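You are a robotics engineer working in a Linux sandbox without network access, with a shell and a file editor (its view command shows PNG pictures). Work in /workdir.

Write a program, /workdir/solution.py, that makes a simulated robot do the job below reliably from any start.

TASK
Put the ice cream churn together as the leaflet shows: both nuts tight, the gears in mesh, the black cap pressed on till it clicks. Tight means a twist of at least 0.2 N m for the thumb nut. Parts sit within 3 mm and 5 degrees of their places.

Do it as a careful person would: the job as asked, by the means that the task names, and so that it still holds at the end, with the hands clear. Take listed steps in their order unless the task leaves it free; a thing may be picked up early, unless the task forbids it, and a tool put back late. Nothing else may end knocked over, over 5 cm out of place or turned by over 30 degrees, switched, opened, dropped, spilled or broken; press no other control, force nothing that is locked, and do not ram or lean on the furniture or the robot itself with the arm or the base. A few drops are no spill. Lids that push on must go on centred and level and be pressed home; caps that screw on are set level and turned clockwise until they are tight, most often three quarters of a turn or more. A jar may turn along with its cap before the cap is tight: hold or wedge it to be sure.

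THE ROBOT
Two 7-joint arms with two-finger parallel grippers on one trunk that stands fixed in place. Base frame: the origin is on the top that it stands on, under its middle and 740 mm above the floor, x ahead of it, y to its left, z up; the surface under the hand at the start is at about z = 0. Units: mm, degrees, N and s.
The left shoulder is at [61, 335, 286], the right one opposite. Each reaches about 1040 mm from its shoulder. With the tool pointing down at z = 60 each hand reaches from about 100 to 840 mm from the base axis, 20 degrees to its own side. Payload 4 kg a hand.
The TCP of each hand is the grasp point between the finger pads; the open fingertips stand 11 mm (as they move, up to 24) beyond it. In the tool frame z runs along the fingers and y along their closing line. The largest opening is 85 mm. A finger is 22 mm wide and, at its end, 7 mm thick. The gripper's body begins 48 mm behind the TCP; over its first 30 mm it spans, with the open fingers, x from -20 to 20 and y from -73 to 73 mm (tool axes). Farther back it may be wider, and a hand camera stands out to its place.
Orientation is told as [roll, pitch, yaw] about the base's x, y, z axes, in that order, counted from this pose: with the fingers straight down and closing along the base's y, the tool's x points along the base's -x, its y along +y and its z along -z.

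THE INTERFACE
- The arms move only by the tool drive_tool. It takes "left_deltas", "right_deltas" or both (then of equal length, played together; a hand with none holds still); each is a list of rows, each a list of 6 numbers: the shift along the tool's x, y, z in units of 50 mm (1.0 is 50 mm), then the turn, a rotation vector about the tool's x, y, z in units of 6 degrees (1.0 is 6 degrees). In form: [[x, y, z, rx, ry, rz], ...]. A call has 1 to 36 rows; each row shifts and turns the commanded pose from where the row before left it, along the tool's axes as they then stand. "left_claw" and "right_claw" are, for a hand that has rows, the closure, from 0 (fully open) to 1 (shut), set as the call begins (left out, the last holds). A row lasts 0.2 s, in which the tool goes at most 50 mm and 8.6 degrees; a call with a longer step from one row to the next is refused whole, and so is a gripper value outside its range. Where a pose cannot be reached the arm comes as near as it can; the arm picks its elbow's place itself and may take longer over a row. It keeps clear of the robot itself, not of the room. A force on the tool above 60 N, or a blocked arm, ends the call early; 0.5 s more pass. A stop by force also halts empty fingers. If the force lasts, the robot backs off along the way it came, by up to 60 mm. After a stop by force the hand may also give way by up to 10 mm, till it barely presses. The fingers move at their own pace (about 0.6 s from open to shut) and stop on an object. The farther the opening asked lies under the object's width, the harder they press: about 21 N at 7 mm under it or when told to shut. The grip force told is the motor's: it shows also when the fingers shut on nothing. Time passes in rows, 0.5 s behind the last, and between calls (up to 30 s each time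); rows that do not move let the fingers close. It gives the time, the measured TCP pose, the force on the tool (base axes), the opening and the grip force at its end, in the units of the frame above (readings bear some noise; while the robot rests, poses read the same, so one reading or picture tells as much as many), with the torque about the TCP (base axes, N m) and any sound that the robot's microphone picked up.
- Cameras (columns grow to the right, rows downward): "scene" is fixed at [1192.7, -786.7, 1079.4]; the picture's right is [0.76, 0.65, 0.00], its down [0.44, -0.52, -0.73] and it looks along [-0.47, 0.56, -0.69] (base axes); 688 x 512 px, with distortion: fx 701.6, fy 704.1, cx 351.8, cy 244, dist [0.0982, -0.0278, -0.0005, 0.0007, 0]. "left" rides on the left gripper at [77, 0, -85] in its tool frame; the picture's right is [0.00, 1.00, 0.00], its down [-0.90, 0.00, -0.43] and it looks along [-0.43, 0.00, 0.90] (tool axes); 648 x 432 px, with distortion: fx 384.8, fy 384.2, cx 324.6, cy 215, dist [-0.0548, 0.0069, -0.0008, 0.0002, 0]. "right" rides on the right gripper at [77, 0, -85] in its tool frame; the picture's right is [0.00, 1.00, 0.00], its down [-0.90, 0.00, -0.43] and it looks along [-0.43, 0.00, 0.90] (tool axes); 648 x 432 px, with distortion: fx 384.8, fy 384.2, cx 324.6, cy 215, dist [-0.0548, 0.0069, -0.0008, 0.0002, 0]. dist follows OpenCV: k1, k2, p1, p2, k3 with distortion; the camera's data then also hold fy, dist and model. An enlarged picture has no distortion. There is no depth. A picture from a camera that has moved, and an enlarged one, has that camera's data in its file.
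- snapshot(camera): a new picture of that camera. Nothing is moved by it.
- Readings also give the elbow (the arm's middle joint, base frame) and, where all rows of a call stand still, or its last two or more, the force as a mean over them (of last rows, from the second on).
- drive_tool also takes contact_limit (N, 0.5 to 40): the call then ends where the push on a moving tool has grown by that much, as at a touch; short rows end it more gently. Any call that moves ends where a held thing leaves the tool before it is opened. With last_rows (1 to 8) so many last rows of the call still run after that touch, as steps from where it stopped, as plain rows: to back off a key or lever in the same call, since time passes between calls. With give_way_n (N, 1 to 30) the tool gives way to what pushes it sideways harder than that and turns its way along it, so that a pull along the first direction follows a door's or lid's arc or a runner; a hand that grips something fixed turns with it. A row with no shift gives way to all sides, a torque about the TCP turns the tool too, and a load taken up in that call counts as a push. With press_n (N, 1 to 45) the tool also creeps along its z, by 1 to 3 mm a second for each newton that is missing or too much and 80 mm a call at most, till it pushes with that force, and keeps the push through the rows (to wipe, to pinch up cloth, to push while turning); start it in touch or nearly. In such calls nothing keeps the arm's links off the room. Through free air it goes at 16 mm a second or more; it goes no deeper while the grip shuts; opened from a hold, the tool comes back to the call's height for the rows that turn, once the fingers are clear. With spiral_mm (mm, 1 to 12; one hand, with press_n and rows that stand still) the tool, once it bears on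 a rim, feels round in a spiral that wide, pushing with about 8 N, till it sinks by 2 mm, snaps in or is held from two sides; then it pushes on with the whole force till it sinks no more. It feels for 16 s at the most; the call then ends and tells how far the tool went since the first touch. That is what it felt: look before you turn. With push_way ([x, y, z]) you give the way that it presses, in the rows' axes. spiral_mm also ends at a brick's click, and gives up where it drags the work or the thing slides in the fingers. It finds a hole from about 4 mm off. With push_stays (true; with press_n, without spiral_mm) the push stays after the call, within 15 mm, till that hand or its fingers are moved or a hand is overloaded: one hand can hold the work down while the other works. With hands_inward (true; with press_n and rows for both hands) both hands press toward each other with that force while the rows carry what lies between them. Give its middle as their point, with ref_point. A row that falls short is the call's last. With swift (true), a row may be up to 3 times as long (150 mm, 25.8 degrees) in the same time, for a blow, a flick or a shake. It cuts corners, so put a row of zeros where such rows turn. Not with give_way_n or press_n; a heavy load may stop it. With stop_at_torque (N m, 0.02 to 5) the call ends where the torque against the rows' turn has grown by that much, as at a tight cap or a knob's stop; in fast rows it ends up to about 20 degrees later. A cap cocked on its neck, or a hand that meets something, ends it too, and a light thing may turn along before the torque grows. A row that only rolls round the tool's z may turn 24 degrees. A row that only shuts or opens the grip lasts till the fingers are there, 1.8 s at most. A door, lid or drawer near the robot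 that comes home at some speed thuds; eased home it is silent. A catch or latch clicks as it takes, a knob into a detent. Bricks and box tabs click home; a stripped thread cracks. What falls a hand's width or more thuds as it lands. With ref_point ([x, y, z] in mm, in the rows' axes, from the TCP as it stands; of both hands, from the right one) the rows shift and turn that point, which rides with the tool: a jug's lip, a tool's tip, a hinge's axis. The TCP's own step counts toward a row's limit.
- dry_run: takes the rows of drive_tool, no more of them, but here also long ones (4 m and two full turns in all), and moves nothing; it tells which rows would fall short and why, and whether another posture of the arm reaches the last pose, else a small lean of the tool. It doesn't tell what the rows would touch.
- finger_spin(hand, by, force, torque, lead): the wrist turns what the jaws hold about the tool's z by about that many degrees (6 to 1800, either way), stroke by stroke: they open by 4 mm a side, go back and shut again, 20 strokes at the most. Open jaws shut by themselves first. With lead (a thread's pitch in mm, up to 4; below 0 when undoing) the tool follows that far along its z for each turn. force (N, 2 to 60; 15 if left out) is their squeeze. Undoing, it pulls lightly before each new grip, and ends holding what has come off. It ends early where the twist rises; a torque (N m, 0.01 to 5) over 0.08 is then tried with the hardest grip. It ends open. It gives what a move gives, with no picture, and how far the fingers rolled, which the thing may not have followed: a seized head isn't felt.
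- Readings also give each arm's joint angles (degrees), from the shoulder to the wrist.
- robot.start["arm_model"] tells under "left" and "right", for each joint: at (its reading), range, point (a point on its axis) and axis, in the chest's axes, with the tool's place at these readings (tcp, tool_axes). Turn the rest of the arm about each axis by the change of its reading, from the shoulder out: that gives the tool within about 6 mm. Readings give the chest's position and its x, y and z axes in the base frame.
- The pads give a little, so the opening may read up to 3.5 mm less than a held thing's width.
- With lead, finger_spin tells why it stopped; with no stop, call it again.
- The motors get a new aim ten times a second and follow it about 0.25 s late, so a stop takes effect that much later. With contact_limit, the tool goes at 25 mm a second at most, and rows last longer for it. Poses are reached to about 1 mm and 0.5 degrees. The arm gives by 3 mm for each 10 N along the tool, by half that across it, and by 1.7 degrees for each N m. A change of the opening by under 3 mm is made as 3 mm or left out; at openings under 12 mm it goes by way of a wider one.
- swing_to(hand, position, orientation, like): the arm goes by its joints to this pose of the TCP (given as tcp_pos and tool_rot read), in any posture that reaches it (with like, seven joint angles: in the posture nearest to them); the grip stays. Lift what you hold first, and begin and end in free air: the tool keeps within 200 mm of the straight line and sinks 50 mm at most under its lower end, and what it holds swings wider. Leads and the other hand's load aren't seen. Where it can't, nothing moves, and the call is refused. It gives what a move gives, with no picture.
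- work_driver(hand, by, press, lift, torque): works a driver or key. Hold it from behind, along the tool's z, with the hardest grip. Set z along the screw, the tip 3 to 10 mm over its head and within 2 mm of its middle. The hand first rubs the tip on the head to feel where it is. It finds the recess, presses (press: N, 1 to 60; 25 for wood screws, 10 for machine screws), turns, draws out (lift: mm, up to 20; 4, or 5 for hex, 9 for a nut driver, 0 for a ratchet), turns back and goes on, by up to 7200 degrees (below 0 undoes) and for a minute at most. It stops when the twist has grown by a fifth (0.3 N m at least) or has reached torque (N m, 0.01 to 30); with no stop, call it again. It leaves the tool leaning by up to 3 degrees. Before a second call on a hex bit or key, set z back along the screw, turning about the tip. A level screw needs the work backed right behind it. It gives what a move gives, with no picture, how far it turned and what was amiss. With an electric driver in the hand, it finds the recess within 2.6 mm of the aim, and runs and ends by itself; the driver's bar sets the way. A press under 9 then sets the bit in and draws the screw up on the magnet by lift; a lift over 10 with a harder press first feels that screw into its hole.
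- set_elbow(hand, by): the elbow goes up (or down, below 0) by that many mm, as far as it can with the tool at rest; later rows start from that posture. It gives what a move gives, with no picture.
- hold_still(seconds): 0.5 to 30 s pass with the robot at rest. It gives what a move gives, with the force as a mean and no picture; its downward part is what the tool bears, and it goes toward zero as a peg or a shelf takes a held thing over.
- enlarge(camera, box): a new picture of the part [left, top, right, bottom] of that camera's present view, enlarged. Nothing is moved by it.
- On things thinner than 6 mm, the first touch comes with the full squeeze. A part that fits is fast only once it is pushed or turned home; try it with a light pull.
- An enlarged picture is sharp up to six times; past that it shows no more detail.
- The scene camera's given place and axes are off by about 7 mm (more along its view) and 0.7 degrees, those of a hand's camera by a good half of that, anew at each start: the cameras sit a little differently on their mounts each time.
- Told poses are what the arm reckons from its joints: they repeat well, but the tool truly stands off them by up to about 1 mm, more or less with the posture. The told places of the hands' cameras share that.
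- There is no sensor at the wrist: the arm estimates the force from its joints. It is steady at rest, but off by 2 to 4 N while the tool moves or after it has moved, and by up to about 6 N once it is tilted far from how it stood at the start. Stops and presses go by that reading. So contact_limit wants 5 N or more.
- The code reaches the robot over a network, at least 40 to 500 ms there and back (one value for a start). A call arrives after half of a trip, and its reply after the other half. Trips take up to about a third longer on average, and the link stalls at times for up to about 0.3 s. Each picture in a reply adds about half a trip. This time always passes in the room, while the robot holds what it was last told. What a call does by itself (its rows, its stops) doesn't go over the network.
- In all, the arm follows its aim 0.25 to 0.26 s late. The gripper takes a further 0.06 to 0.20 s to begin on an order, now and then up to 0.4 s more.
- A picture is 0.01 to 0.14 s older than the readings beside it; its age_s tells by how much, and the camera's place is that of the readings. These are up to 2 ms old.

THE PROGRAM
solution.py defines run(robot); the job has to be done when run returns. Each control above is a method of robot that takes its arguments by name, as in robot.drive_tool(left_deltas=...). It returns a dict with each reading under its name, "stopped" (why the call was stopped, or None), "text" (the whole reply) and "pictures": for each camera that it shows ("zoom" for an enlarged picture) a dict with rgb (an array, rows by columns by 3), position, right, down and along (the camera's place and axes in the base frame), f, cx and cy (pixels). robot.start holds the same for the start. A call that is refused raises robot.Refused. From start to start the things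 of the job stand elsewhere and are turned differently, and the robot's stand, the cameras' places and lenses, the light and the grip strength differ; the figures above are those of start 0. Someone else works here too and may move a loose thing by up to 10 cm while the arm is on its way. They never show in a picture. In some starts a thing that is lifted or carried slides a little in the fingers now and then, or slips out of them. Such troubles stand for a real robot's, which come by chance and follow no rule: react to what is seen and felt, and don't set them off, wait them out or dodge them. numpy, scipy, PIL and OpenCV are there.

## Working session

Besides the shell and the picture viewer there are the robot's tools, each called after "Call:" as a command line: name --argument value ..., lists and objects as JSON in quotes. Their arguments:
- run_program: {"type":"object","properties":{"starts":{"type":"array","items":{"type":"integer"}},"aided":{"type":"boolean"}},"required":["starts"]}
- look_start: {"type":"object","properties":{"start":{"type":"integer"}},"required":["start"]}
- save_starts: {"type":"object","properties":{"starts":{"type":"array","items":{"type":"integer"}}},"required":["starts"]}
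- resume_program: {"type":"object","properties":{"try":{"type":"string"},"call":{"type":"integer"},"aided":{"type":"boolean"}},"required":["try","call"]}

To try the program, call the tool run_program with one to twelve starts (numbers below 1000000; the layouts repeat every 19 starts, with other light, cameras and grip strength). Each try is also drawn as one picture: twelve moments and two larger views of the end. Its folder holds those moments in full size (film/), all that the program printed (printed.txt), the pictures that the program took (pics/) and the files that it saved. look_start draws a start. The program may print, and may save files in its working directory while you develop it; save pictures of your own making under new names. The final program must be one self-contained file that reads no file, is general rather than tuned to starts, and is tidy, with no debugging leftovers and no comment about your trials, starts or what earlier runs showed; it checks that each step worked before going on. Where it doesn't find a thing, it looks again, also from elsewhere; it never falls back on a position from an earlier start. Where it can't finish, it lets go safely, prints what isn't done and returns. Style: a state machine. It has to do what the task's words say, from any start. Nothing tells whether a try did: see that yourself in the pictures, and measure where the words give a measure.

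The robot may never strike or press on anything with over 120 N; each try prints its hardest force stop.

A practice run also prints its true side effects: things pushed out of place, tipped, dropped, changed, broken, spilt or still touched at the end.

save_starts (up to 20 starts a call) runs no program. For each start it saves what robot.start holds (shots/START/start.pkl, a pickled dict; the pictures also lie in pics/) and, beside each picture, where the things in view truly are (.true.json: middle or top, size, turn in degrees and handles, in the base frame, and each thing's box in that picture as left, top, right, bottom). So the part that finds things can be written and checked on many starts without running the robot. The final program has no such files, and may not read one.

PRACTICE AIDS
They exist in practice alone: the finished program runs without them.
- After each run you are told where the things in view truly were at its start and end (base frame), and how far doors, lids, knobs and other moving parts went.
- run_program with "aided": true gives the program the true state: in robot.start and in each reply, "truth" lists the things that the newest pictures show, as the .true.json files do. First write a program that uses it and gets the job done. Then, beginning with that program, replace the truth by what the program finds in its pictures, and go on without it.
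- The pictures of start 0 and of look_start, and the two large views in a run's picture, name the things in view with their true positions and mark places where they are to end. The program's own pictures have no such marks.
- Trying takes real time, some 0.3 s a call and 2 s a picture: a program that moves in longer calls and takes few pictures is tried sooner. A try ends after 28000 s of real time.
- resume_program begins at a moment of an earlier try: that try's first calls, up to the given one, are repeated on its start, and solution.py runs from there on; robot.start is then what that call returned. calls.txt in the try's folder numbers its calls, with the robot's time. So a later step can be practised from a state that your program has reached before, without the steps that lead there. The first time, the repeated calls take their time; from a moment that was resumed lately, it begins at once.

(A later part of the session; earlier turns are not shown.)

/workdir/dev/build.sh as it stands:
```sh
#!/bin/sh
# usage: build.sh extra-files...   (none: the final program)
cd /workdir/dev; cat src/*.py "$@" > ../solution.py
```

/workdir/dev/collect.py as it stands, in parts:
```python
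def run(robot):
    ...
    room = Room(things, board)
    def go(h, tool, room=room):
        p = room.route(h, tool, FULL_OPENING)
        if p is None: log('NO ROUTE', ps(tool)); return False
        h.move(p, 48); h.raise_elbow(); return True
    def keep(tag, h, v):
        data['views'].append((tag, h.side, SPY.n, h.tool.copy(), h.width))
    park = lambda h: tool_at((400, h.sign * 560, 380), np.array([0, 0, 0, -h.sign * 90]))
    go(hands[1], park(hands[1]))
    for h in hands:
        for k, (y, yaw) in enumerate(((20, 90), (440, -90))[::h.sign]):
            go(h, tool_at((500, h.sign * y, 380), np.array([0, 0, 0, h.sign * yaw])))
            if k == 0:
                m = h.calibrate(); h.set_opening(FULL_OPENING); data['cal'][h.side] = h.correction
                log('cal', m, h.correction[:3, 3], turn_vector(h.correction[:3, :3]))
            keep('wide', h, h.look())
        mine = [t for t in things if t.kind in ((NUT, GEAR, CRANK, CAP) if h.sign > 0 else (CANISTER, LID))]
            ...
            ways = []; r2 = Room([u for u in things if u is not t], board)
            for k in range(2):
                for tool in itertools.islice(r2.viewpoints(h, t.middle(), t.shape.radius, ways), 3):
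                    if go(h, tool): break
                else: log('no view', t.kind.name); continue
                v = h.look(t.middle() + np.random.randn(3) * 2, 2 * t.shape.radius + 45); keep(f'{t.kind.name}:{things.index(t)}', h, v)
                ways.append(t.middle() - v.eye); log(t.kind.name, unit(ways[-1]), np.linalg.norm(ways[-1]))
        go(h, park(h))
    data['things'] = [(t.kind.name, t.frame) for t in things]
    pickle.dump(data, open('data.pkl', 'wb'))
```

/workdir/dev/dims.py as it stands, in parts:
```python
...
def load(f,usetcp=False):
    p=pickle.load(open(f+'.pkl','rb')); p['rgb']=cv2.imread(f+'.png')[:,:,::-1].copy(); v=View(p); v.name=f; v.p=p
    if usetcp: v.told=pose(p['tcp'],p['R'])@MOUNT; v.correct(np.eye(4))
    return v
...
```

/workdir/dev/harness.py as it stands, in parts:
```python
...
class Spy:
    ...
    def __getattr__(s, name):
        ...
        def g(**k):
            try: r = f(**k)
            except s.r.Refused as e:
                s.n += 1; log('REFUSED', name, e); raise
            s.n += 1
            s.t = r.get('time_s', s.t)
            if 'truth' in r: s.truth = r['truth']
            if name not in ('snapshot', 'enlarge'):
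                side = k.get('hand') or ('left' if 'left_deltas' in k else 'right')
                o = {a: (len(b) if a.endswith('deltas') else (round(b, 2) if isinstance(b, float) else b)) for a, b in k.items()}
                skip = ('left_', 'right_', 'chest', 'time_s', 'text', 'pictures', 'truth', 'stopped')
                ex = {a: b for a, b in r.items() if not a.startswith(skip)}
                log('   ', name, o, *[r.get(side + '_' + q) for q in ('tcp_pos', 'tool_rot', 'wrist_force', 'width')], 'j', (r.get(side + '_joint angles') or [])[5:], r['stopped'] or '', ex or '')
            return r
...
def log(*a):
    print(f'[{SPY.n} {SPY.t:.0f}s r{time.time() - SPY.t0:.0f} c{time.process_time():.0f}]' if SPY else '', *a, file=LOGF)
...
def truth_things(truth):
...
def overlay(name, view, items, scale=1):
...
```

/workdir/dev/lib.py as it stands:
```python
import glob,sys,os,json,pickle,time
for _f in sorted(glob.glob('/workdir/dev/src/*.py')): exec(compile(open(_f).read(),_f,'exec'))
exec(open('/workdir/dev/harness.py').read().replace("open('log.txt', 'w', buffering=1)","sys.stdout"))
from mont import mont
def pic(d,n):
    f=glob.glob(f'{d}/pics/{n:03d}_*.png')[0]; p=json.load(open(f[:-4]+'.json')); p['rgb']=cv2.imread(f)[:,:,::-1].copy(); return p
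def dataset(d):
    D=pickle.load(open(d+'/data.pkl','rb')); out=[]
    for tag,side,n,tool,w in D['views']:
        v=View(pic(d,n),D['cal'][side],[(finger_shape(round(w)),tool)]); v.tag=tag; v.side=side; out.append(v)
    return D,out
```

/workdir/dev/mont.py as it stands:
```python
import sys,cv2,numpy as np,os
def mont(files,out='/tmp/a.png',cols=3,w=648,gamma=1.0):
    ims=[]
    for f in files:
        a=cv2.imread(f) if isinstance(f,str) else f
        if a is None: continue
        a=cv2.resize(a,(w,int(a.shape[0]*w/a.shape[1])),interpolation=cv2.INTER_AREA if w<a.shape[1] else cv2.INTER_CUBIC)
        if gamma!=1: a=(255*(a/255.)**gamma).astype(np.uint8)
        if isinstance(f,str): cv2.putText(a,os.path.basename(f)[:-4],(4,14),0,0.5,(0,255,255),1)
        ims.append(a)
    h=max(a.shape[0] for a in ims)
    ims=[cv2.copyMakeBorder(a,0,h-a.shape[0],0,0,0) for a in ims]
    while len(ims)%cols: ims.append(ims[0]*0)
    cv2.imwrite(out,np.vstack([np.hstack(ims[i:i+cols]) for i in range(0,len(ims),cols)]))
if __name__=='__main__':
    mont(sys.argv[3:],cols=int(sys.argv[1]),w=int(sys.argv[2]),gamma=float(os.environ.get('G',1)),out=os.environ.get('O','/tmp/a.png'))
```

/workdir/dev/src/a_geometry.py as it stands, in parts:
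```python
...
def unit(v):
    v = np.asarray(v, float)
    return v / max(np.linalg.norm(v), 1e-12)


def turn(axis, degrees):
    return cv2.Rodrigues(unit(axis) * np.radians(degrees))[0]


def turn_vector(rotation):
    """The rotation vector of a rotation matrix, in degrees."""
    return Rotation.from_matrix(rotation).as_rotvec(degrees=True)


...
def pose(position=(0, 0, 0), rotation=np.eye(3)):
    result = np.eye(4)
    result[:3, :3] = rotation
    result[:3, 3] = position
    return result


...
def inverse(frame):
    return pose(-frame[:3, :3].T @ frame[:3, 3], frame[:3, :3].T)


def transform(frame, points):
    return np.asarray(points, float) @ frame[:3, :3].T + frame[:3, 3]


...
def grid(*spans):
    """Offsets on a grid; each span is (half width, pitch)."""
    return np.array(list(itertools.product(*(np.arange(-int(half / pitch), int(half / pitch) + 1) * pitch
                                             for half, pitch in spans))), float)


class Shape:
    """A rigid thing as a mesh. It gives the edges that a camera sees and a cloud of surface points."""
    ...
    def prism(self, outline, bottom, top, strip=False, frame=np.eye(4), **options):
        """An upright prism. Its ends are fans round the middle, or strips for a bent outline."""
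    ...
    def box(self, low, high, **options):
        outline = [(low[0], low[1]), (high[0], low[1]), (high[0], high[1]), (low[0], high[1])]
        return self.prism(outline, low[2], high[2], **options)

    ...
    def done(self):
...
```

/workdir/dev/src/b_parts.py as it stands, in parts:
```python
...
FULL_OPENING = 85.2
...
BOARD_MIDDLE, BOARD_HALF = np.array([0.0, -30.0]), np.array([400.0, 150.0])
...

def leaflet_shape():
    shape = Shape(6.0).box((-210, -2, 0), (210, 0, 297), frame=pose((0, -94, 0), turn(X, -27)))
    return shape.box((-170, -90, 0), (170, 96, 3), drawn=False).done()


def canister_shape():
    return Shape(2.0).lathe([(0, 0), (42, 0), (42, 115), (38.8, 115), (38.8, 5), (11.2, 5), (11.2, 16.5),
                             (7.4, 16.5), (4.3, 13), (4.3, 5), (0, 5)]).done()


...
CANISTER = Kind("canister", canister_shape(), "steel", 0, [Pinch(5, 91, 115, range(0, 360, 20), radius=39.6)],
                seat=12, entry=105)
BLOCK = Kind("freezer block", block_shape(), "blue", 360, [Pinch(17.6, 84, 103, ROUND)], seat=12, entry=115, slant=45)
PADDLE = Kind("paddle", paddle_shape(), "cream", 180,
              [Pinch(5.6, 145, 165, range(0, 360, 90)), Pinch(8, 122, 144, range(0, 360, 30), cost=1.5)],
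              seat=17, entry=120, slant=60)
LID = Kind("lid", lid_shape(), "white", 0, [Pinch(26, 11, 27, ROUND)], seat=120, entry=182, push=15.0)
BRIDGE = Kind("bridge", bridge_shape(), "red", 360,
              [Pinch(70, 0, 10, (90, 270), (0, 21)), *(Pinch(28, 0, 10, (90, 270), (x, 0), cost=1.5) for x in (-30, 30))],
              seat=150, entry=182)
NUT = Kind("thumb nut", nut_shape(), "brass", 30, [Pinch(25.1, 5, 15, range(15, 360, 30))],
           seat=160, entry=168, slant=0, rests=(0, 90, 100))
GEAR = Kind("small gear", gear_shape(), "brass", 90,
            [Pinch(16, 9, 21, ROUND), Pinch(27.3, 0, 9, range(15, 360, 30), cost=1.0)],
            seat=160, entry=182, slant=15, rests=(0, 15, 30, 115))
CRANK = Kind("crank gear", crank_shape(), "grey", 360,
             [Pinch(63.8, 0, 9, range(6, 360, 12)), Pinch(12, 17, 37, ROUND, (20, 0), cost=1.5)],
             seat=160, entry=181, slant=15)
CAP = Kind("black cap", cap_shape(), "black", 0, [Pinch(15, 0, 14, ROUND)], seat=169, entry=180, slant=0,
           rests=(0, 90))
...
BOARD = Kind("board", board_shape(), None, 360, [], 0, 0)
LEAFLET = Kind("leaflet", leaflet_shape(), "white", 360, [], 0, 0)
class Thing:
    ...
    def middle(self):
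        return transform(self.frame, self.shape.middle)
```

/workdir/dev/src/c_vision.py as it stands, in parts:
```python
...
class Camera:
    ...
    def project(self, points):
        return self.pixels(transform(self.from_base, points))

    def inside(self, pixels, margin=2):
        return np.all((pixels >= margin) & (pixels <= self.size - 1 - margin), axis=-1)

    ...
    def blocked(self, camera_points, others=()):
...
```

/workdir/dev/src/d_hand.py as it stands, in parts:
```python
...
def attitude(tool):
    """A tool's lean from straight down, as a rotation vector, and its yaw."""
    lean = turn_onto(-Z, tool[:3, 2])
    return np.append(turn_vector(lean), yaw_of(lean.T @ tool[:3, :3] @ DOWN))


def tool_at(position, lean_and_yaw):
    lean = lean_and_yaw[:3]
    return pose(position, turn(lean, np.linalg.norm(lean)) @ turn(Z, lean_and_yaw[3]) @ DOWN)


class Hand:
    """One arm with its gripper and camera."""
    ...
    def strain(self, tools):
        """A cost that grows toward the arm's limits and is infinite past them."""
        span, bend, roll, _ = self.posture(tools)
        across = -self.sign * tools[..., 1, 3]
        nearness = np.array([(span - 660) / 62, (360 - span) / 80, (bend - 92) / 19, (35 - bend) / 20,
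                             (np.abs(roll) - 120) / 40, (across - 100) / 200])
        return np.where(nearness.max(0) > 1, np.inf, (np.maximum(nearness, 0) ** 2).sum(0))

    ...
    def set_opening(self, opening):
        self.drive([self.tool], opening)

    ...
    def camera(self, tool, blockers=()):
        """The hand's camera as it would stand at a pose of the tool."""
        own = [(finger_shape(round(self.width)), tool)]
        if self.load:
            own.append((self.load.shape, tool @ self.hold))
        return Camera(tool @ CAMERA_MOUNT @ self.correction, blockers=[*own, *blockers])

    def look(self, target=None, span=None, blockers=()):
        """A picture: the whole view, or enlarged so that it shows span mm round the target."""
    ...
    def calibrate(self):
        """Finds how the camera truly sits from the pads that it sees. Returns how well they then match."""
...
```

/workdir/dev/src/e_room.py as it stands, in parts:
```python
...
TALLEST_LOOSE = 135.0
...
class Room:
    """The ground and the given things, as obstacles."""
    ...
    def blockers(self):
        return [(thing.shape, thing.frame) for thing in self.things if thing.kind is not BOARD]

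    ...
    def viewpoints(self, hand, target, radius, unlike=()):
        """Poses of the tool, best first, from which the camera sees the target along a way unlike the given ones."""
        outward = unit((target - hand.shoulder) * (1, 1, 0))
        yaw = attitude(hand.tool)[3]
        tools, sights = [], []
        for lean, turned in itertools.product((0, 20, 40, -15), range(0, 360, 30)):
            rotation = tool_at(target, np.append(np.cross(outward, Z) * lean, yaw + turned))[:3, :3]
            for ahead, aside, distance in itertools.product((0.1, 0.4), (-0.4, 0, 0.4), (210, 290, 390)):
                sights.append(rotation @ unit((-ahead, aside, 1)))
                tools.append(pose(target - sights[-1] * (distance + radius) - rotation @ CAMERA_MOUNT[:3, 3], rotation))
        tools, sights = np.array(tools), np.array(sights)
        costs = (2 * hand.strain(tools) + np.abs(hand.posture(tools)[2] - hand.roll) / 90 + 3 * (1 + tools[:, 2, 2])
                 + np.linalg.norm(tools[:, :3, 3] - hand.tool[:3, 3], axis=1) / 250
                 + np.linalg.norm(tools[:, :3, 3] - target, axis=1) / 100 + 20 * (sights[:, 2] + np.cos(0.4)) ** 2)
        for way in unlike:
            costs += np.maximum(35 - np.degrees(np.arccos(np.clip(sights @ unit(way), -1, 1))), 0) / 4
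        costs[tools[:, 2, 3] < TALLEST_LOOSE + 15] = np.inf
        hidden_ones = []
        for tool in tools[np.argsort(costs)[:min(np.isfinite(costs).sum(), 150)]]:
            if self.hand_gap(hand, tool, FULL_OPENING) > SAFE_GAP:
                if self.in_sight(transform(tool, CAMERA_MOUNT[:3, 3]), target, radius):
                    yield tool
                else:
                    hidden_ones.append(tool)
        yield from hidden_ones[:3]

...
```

View /tmp/a.png

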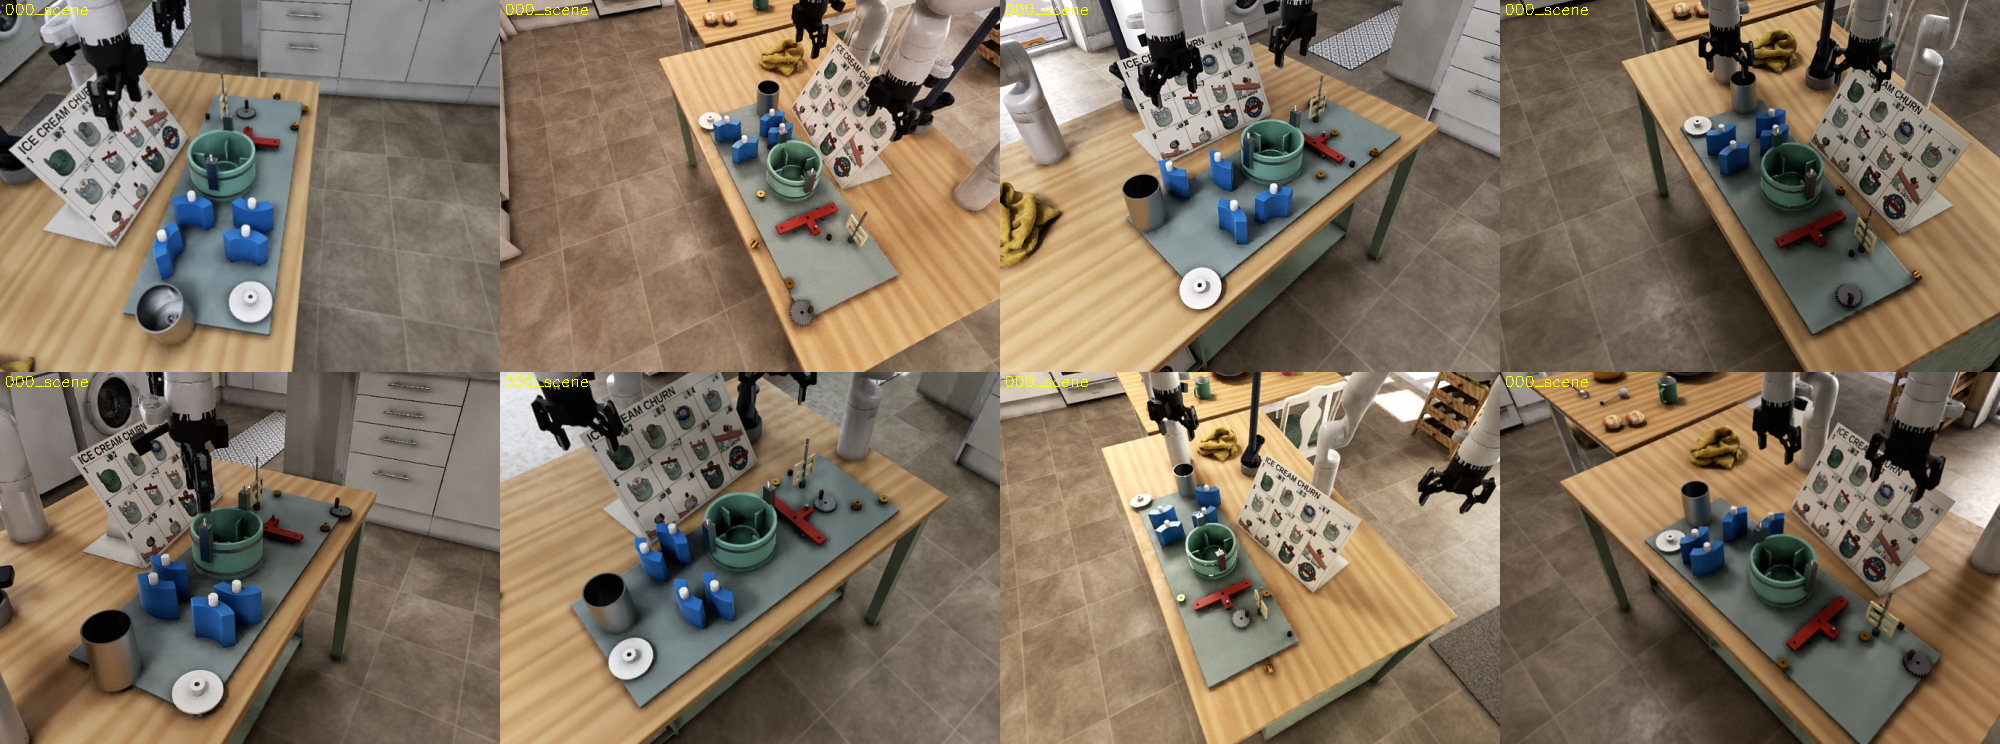

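```bash
cd /workdir; head -16 runs/006_start0/calls.txt | cut -c1-150; head -14 runs/006_start0/log.txt | cut -c1-80; cat runs/006_start0/pics/012_left.json
```

```text
1 3.9 s drive_tool
2 7.9 s drive_tool
3 8.9 s drive_tool
4 9.2 s enlarge
5 9.6 s enlarge
6 11.3 s drive_tool
7 12.5 s drive_tool
8 12.8 s enlarge
9 15.3 s drive_tool
10 15.5 s snapshot
11 22.1 s drive_tool
12 22.4 s snapshot
13 25.2 s drive_tool
14 25.4 s enlarge
15 29.6 s drive_tool
16 29.9 s enlarge
[1 4s r5 c1]     drive_tool {'right_deltas': 16} [399.6, -559.8, 380.0] [-0.1, 0
[2 8s r11 c1]     drive_tool {'left_deltas': 16} [499.5, 19.7, 379.2] [-0.1, -0.
[3 9s r13 c1]     drive_tool {'left_deltas': 1, 'left_claw': 0.0} [499.5, 19.8, 
[6 11s r20 c1]     drive_tool {'left_deltas': 1, 'left_claw': 0.6} [499.6, 20.0,
[7 12s r21 c1]     drive_tool {'left_deltas': 2} [499.6, 20.0, 380.3] [-0.1, -0.
[9 15s r28 c3]     drive_tool {'left_deltas': 1, 'left_claw': 0.0} [499.6, 20.0,
[9 15s r28 c3] cal 0.7858541237797341 [0.12 0.38 1.05] [ 0.25 -0.14 -0.19]
[11 22s r40 c3]     drive_tool {'left_deltas': 28} [499.7, 440.2, 379.7] [0.0, 0
[13 25s r47 c3]     drive_tool {'left_deltas': 9} [645.7, 408.5, 158.3] [0.0, -0
[14 25s r48 c3] small gear [-0.05 -0.09 -0.99] 227.02819307374784
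[15 30s r54 c3]     drive_tool {'left_deltas': 16} [646.4, 346.1, 199.1] [-0.3, 
[16 30s r57 c3] small gear [-0.13  0.48 -0.87] 306.3586480834058
[17 32s r60 c3]     drive_tool {'left_deltas': 6} [648.8, 223.7, 150.2] [-3.4, 1
[18 32s r62 c3] crank gear [ 0.04 -0.39 -0.92] 246.81283225454533
{"position": [498.9, -56.3, 465.1], "right": [-1.0, 0.0034, -0.002], "down": [0.0022, 0.9026, 0.4305], "along": [0.0033, 0.4305, -0.9026], "f": 384.8, "cx": 324.6, "cy": 215.0, "fy": 384.2, "dist": [-0.0548, 0.0069, -0.0008, 0.0002, 0], "model": "radial", "age_s": 0.043}
```

```bash
cd /workdir/dev; python3 - <<'E'
s=open('lib.py').read()
i=s.index('def pic('); j=s.index('def dataset')
s=s[:i]+'''def pic(d,n):
    calls=[l.split() for l in open(d+'/calls.txt')]; shots=[int(c[0]) for c in calls if c[-1] in ('enlarge','snapshot')]
    fs=sorted((f for f in glob.glob(f'{d}/pics/*.png') if not os.path.basename(f).startswith('000_')),key=lambda f:int(os.path.basename(f).split('_')[0]))
    f=fs[shots.index(n)]; p=json.load(open(f[:-4]+'.json')); p['rgb']=cv2.imread(f)[:,:,::-1].copy(); return p
'''+s[j:]
open('lib.py','w').write(s)
E
python3 - <<'E'
from lib import *
ims=[]
for s in (0,13,14):
    D,vs=dataset(f'../runs/006_start{s}'); T=truth_things(D['truth'])
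    ims+=[overlay(None,v,[(t.shape,t.frame) for t in T if t.kind in (LEAFLET,BOARD)]) for v in vs if v.tag=='wide']
mont(ims,cols=4,w=500)
E
```

```text
(no output)
```

View /tmp/a.png

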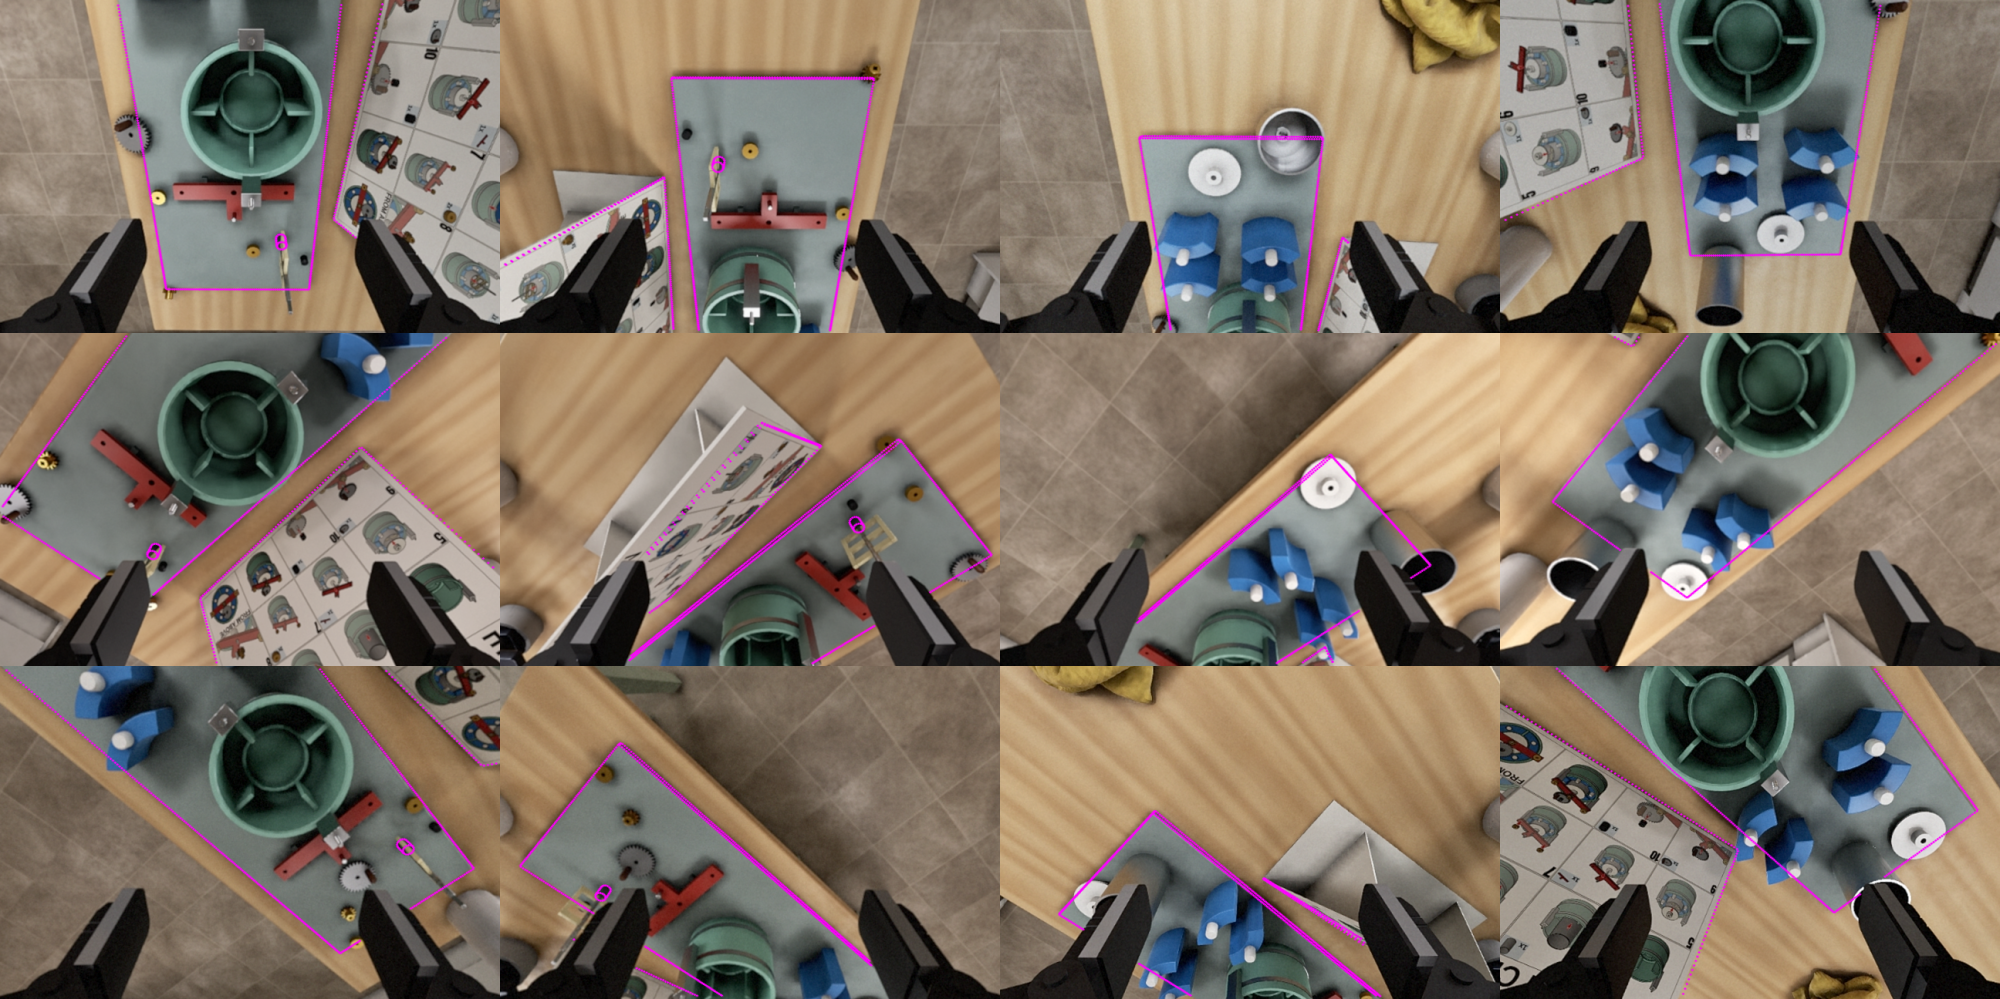

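```bash
cd /workdir/dev; python3 - <<'E'
s=open('src/b_parts.py').read()
i=s.index('def leaflet_shape'); j=s.index('def canister_shape')
s=s[:i]+'''def leaflet_shape():
    shape = Shape(6.0).box((-210, 0, 0), (210, 2, 304), frame=pose((0, -96, 2), turn(X, -30)))
    for x in (-130, 130):
        shape.prism([(-90, 2), (90, 2), (30, 208)], x - 1, x + 1, frame=pose((0, 0, 0), turn(Z, 90) @ turn(X, 90)), drawn=False)
    return shape.box((-210, -94, 0), (210, 96, 2)).done()


'''+s[j:]
open('src/b_parts.py','w').write(s)
s=open('src/e_room.py').read()
s=s.replace("(210, 290, 390)","(250, 310, 390)").replace("costs[tools[:, 2, 3] < TALLEST_LOOSE + 15] = np.inf","costs[tools[:, 2, 3] < 205] = np.inf")
s+='''

class Coverage:
    """How much each place on the table is still worth a look, and from where to look next."""

    def __init__(self):
        self.places = grid((450, 30), (690, 30), (0, 1)) + (550, 0, 25)
        self.unseen = np.ones(len(self.places))
        self.used = set()

    def best_view(self, hands, active, board, near=None):
        """The hand and the pose of its tool, high over everything, that shows the most that is worth seeing."""
        if board is None:
            outside = np.abs(self.places[:, :2] - (500, 0)) - 200
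        else:
            outside = np.abs(transform(inverse(board), self.places)[:, :2] - BOARD_MIDDLE) - BOARD_HALF - 40
        worth = self.unseen * (0.03 + np.exp(-np.linalg.norm(np.maximum(outside, 0), axis=1) / 50))
        if near is not None:
            worth *= 0.1 + np.exp(-(np.linalg.norm((self.places - near)[:, :2], axis=1) / 200) ** 2)
        options = []
        for hand, x, y, yaw in itertools.product(hands, (300, 420, 540, 640), (-100, 60, 220, 380, 540), range(0, 360, 45)):
            tool = tool_at((x, hand.sign * y, 380), np.array([0, 0, 0, yaw]))
            if (hand.side, x, y, yaw) not in self.used and np.isfinite(hand.strain(tool)):
                gain = worth @ self._quality(hand.camera(tool))
                options.append((gain * (1 if hand is active else 0.6), (hand.side, x, y, yaw), hand, tool))
        _, key, hand, tool = max(options, key=lambda option: option[0])
        self.used.add(key)
        return hand, tool

    def _quality(self, camera):
        """How well each place shows, with the shut fingers at the bottom of the picture."""
        pixels = camera.project(self.places)
        behind_fingers = pixels[:, 1] - 250 > 1.2 * np.maximum(np.abs(pixels[:, 0] - 324) - 45, 0)
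        steepness = (camera.eye[2] - self.places[:, 2]) / np.linalg.norm(camera.eye - self.places, axis=1)
        return (camera.inside(pixels, 25) & ~behind_fingers) * steepness ** 2

    def note(self, view):
        hidden_places = view.blocked(transform(view.from_base, self.places))
        self.unseen *= 1 - self._quality(view) * np.where(hidden_places, 0.3, 0.9)
'''
open('src/e_room.py','w').write(s)
s=open('collect.py').read()
i=s.index("    go(hands[1], park"); j=s.index("    data['things']")
s=s[:i]+'''    act = [hands[0]]
    def use(h):
        if h is not act[0]: go(act[0], park(act[0])); act[0] = h
    go(hands[1], park(hands[1]))
    cov = Coverage()
    for k in range(6):
        h, tool = cov.best_view(hands, act[0], board if k else None)
        use(h)
        if not go(h, tool): continue
        if h.side not in data['cal']:
            m = h.calibrate(); data['cal'][h.side] = h.correction
            log('cal', m, h.correction[:3, 3], turn_vector(h.correction[:3, :3]))
        if h.width > 3: h.set_opening(0)
        v = h.look(blockers=room.blockers()); keep('wide', h, v); cov.note(v)
    for h in ([act[0]] + [x for x in hands if x is not act[0]]):
        use(h)
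        if h.side not in data['cal']:
            m = h.calibrate(); data['cal'][h.side] = h.correction
        h.set_opening(FULL_OPENING)
        mine = [t for t in things if t.kind in ((NUT, GEAR, CRANK, CAP, BRIDGE, PADDLE) if h.sign > 0 else (CANISTER, LID, BLOCK))]
        for i, t in enumerate(mine):
            ways = []; r2 = Room([u for u in things if u is not t], board)
            for k in range(2):
                for tool in itertools.islice(r2.viewpoints(h, t.middle(), t.shape.radius, ways), 3):
                    if go(h, tool): break
                else: log('no view', t.kind.name); continue
                v = h.look(t.middle() + np.random.randn(3) * 2, 2 * t.shape.radius + 45); keep(f'{t.kind.name}:{things.index(t)}', h, v)
                ways.append(t.middle() - v.eye); log(t.kind.name, unit(ways[-1]), np.linalg.norm(ways[-1]))
'''+s[j:]
open('collect.py','w').write(s)
s=open('harness.py').read()
s=s.replace("if not a.startswith(skip)}","if not a.startswith(skip) and 'joints allow' not in a}")
open('harness.py','w').write(s)
E
./build.sh harness.py collect.py; python3 - <<'E'
import os; os.chdir('/workdir/dev')
from lib import *
class R: pass
r=R(); r.start=pickle.load(open('../shots/14/start.pkl','rb')); hs=[Hand(r,s) for s in ('left','right')]
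T=truth_things(json.load(open('../shots/14/pics/000_scene.true.json'))['things']); b=[t for t in T if t.kind is BOARD][0].frame; room=Room(T,b)
c=Coverage(); h=hs[0]
for k in range(6):
    t=time.time(); h,tool=c.best_view(hs,h,b if k else None); h.width=0; c.note(h.camera(tool,room.blockers())); print(h.side,tool[:3,3],attitude(tool)[3],time.time()-t)
E
```

```text
left [420.  60. 380.] 0.0 0.2592287063598633
left [300.  60. 380.] 45.0 0.21370577812194824
left [640. 220. 380.] -135.0 0.22202706336975098
left [ 420. -100.  380.] 45.0 0.22665882110595703
left [ 300. -100.  380.] 45.0 0.2146914005279541
left [540.  60. 380.] -90.00000000000001 0.20258235931396484
```

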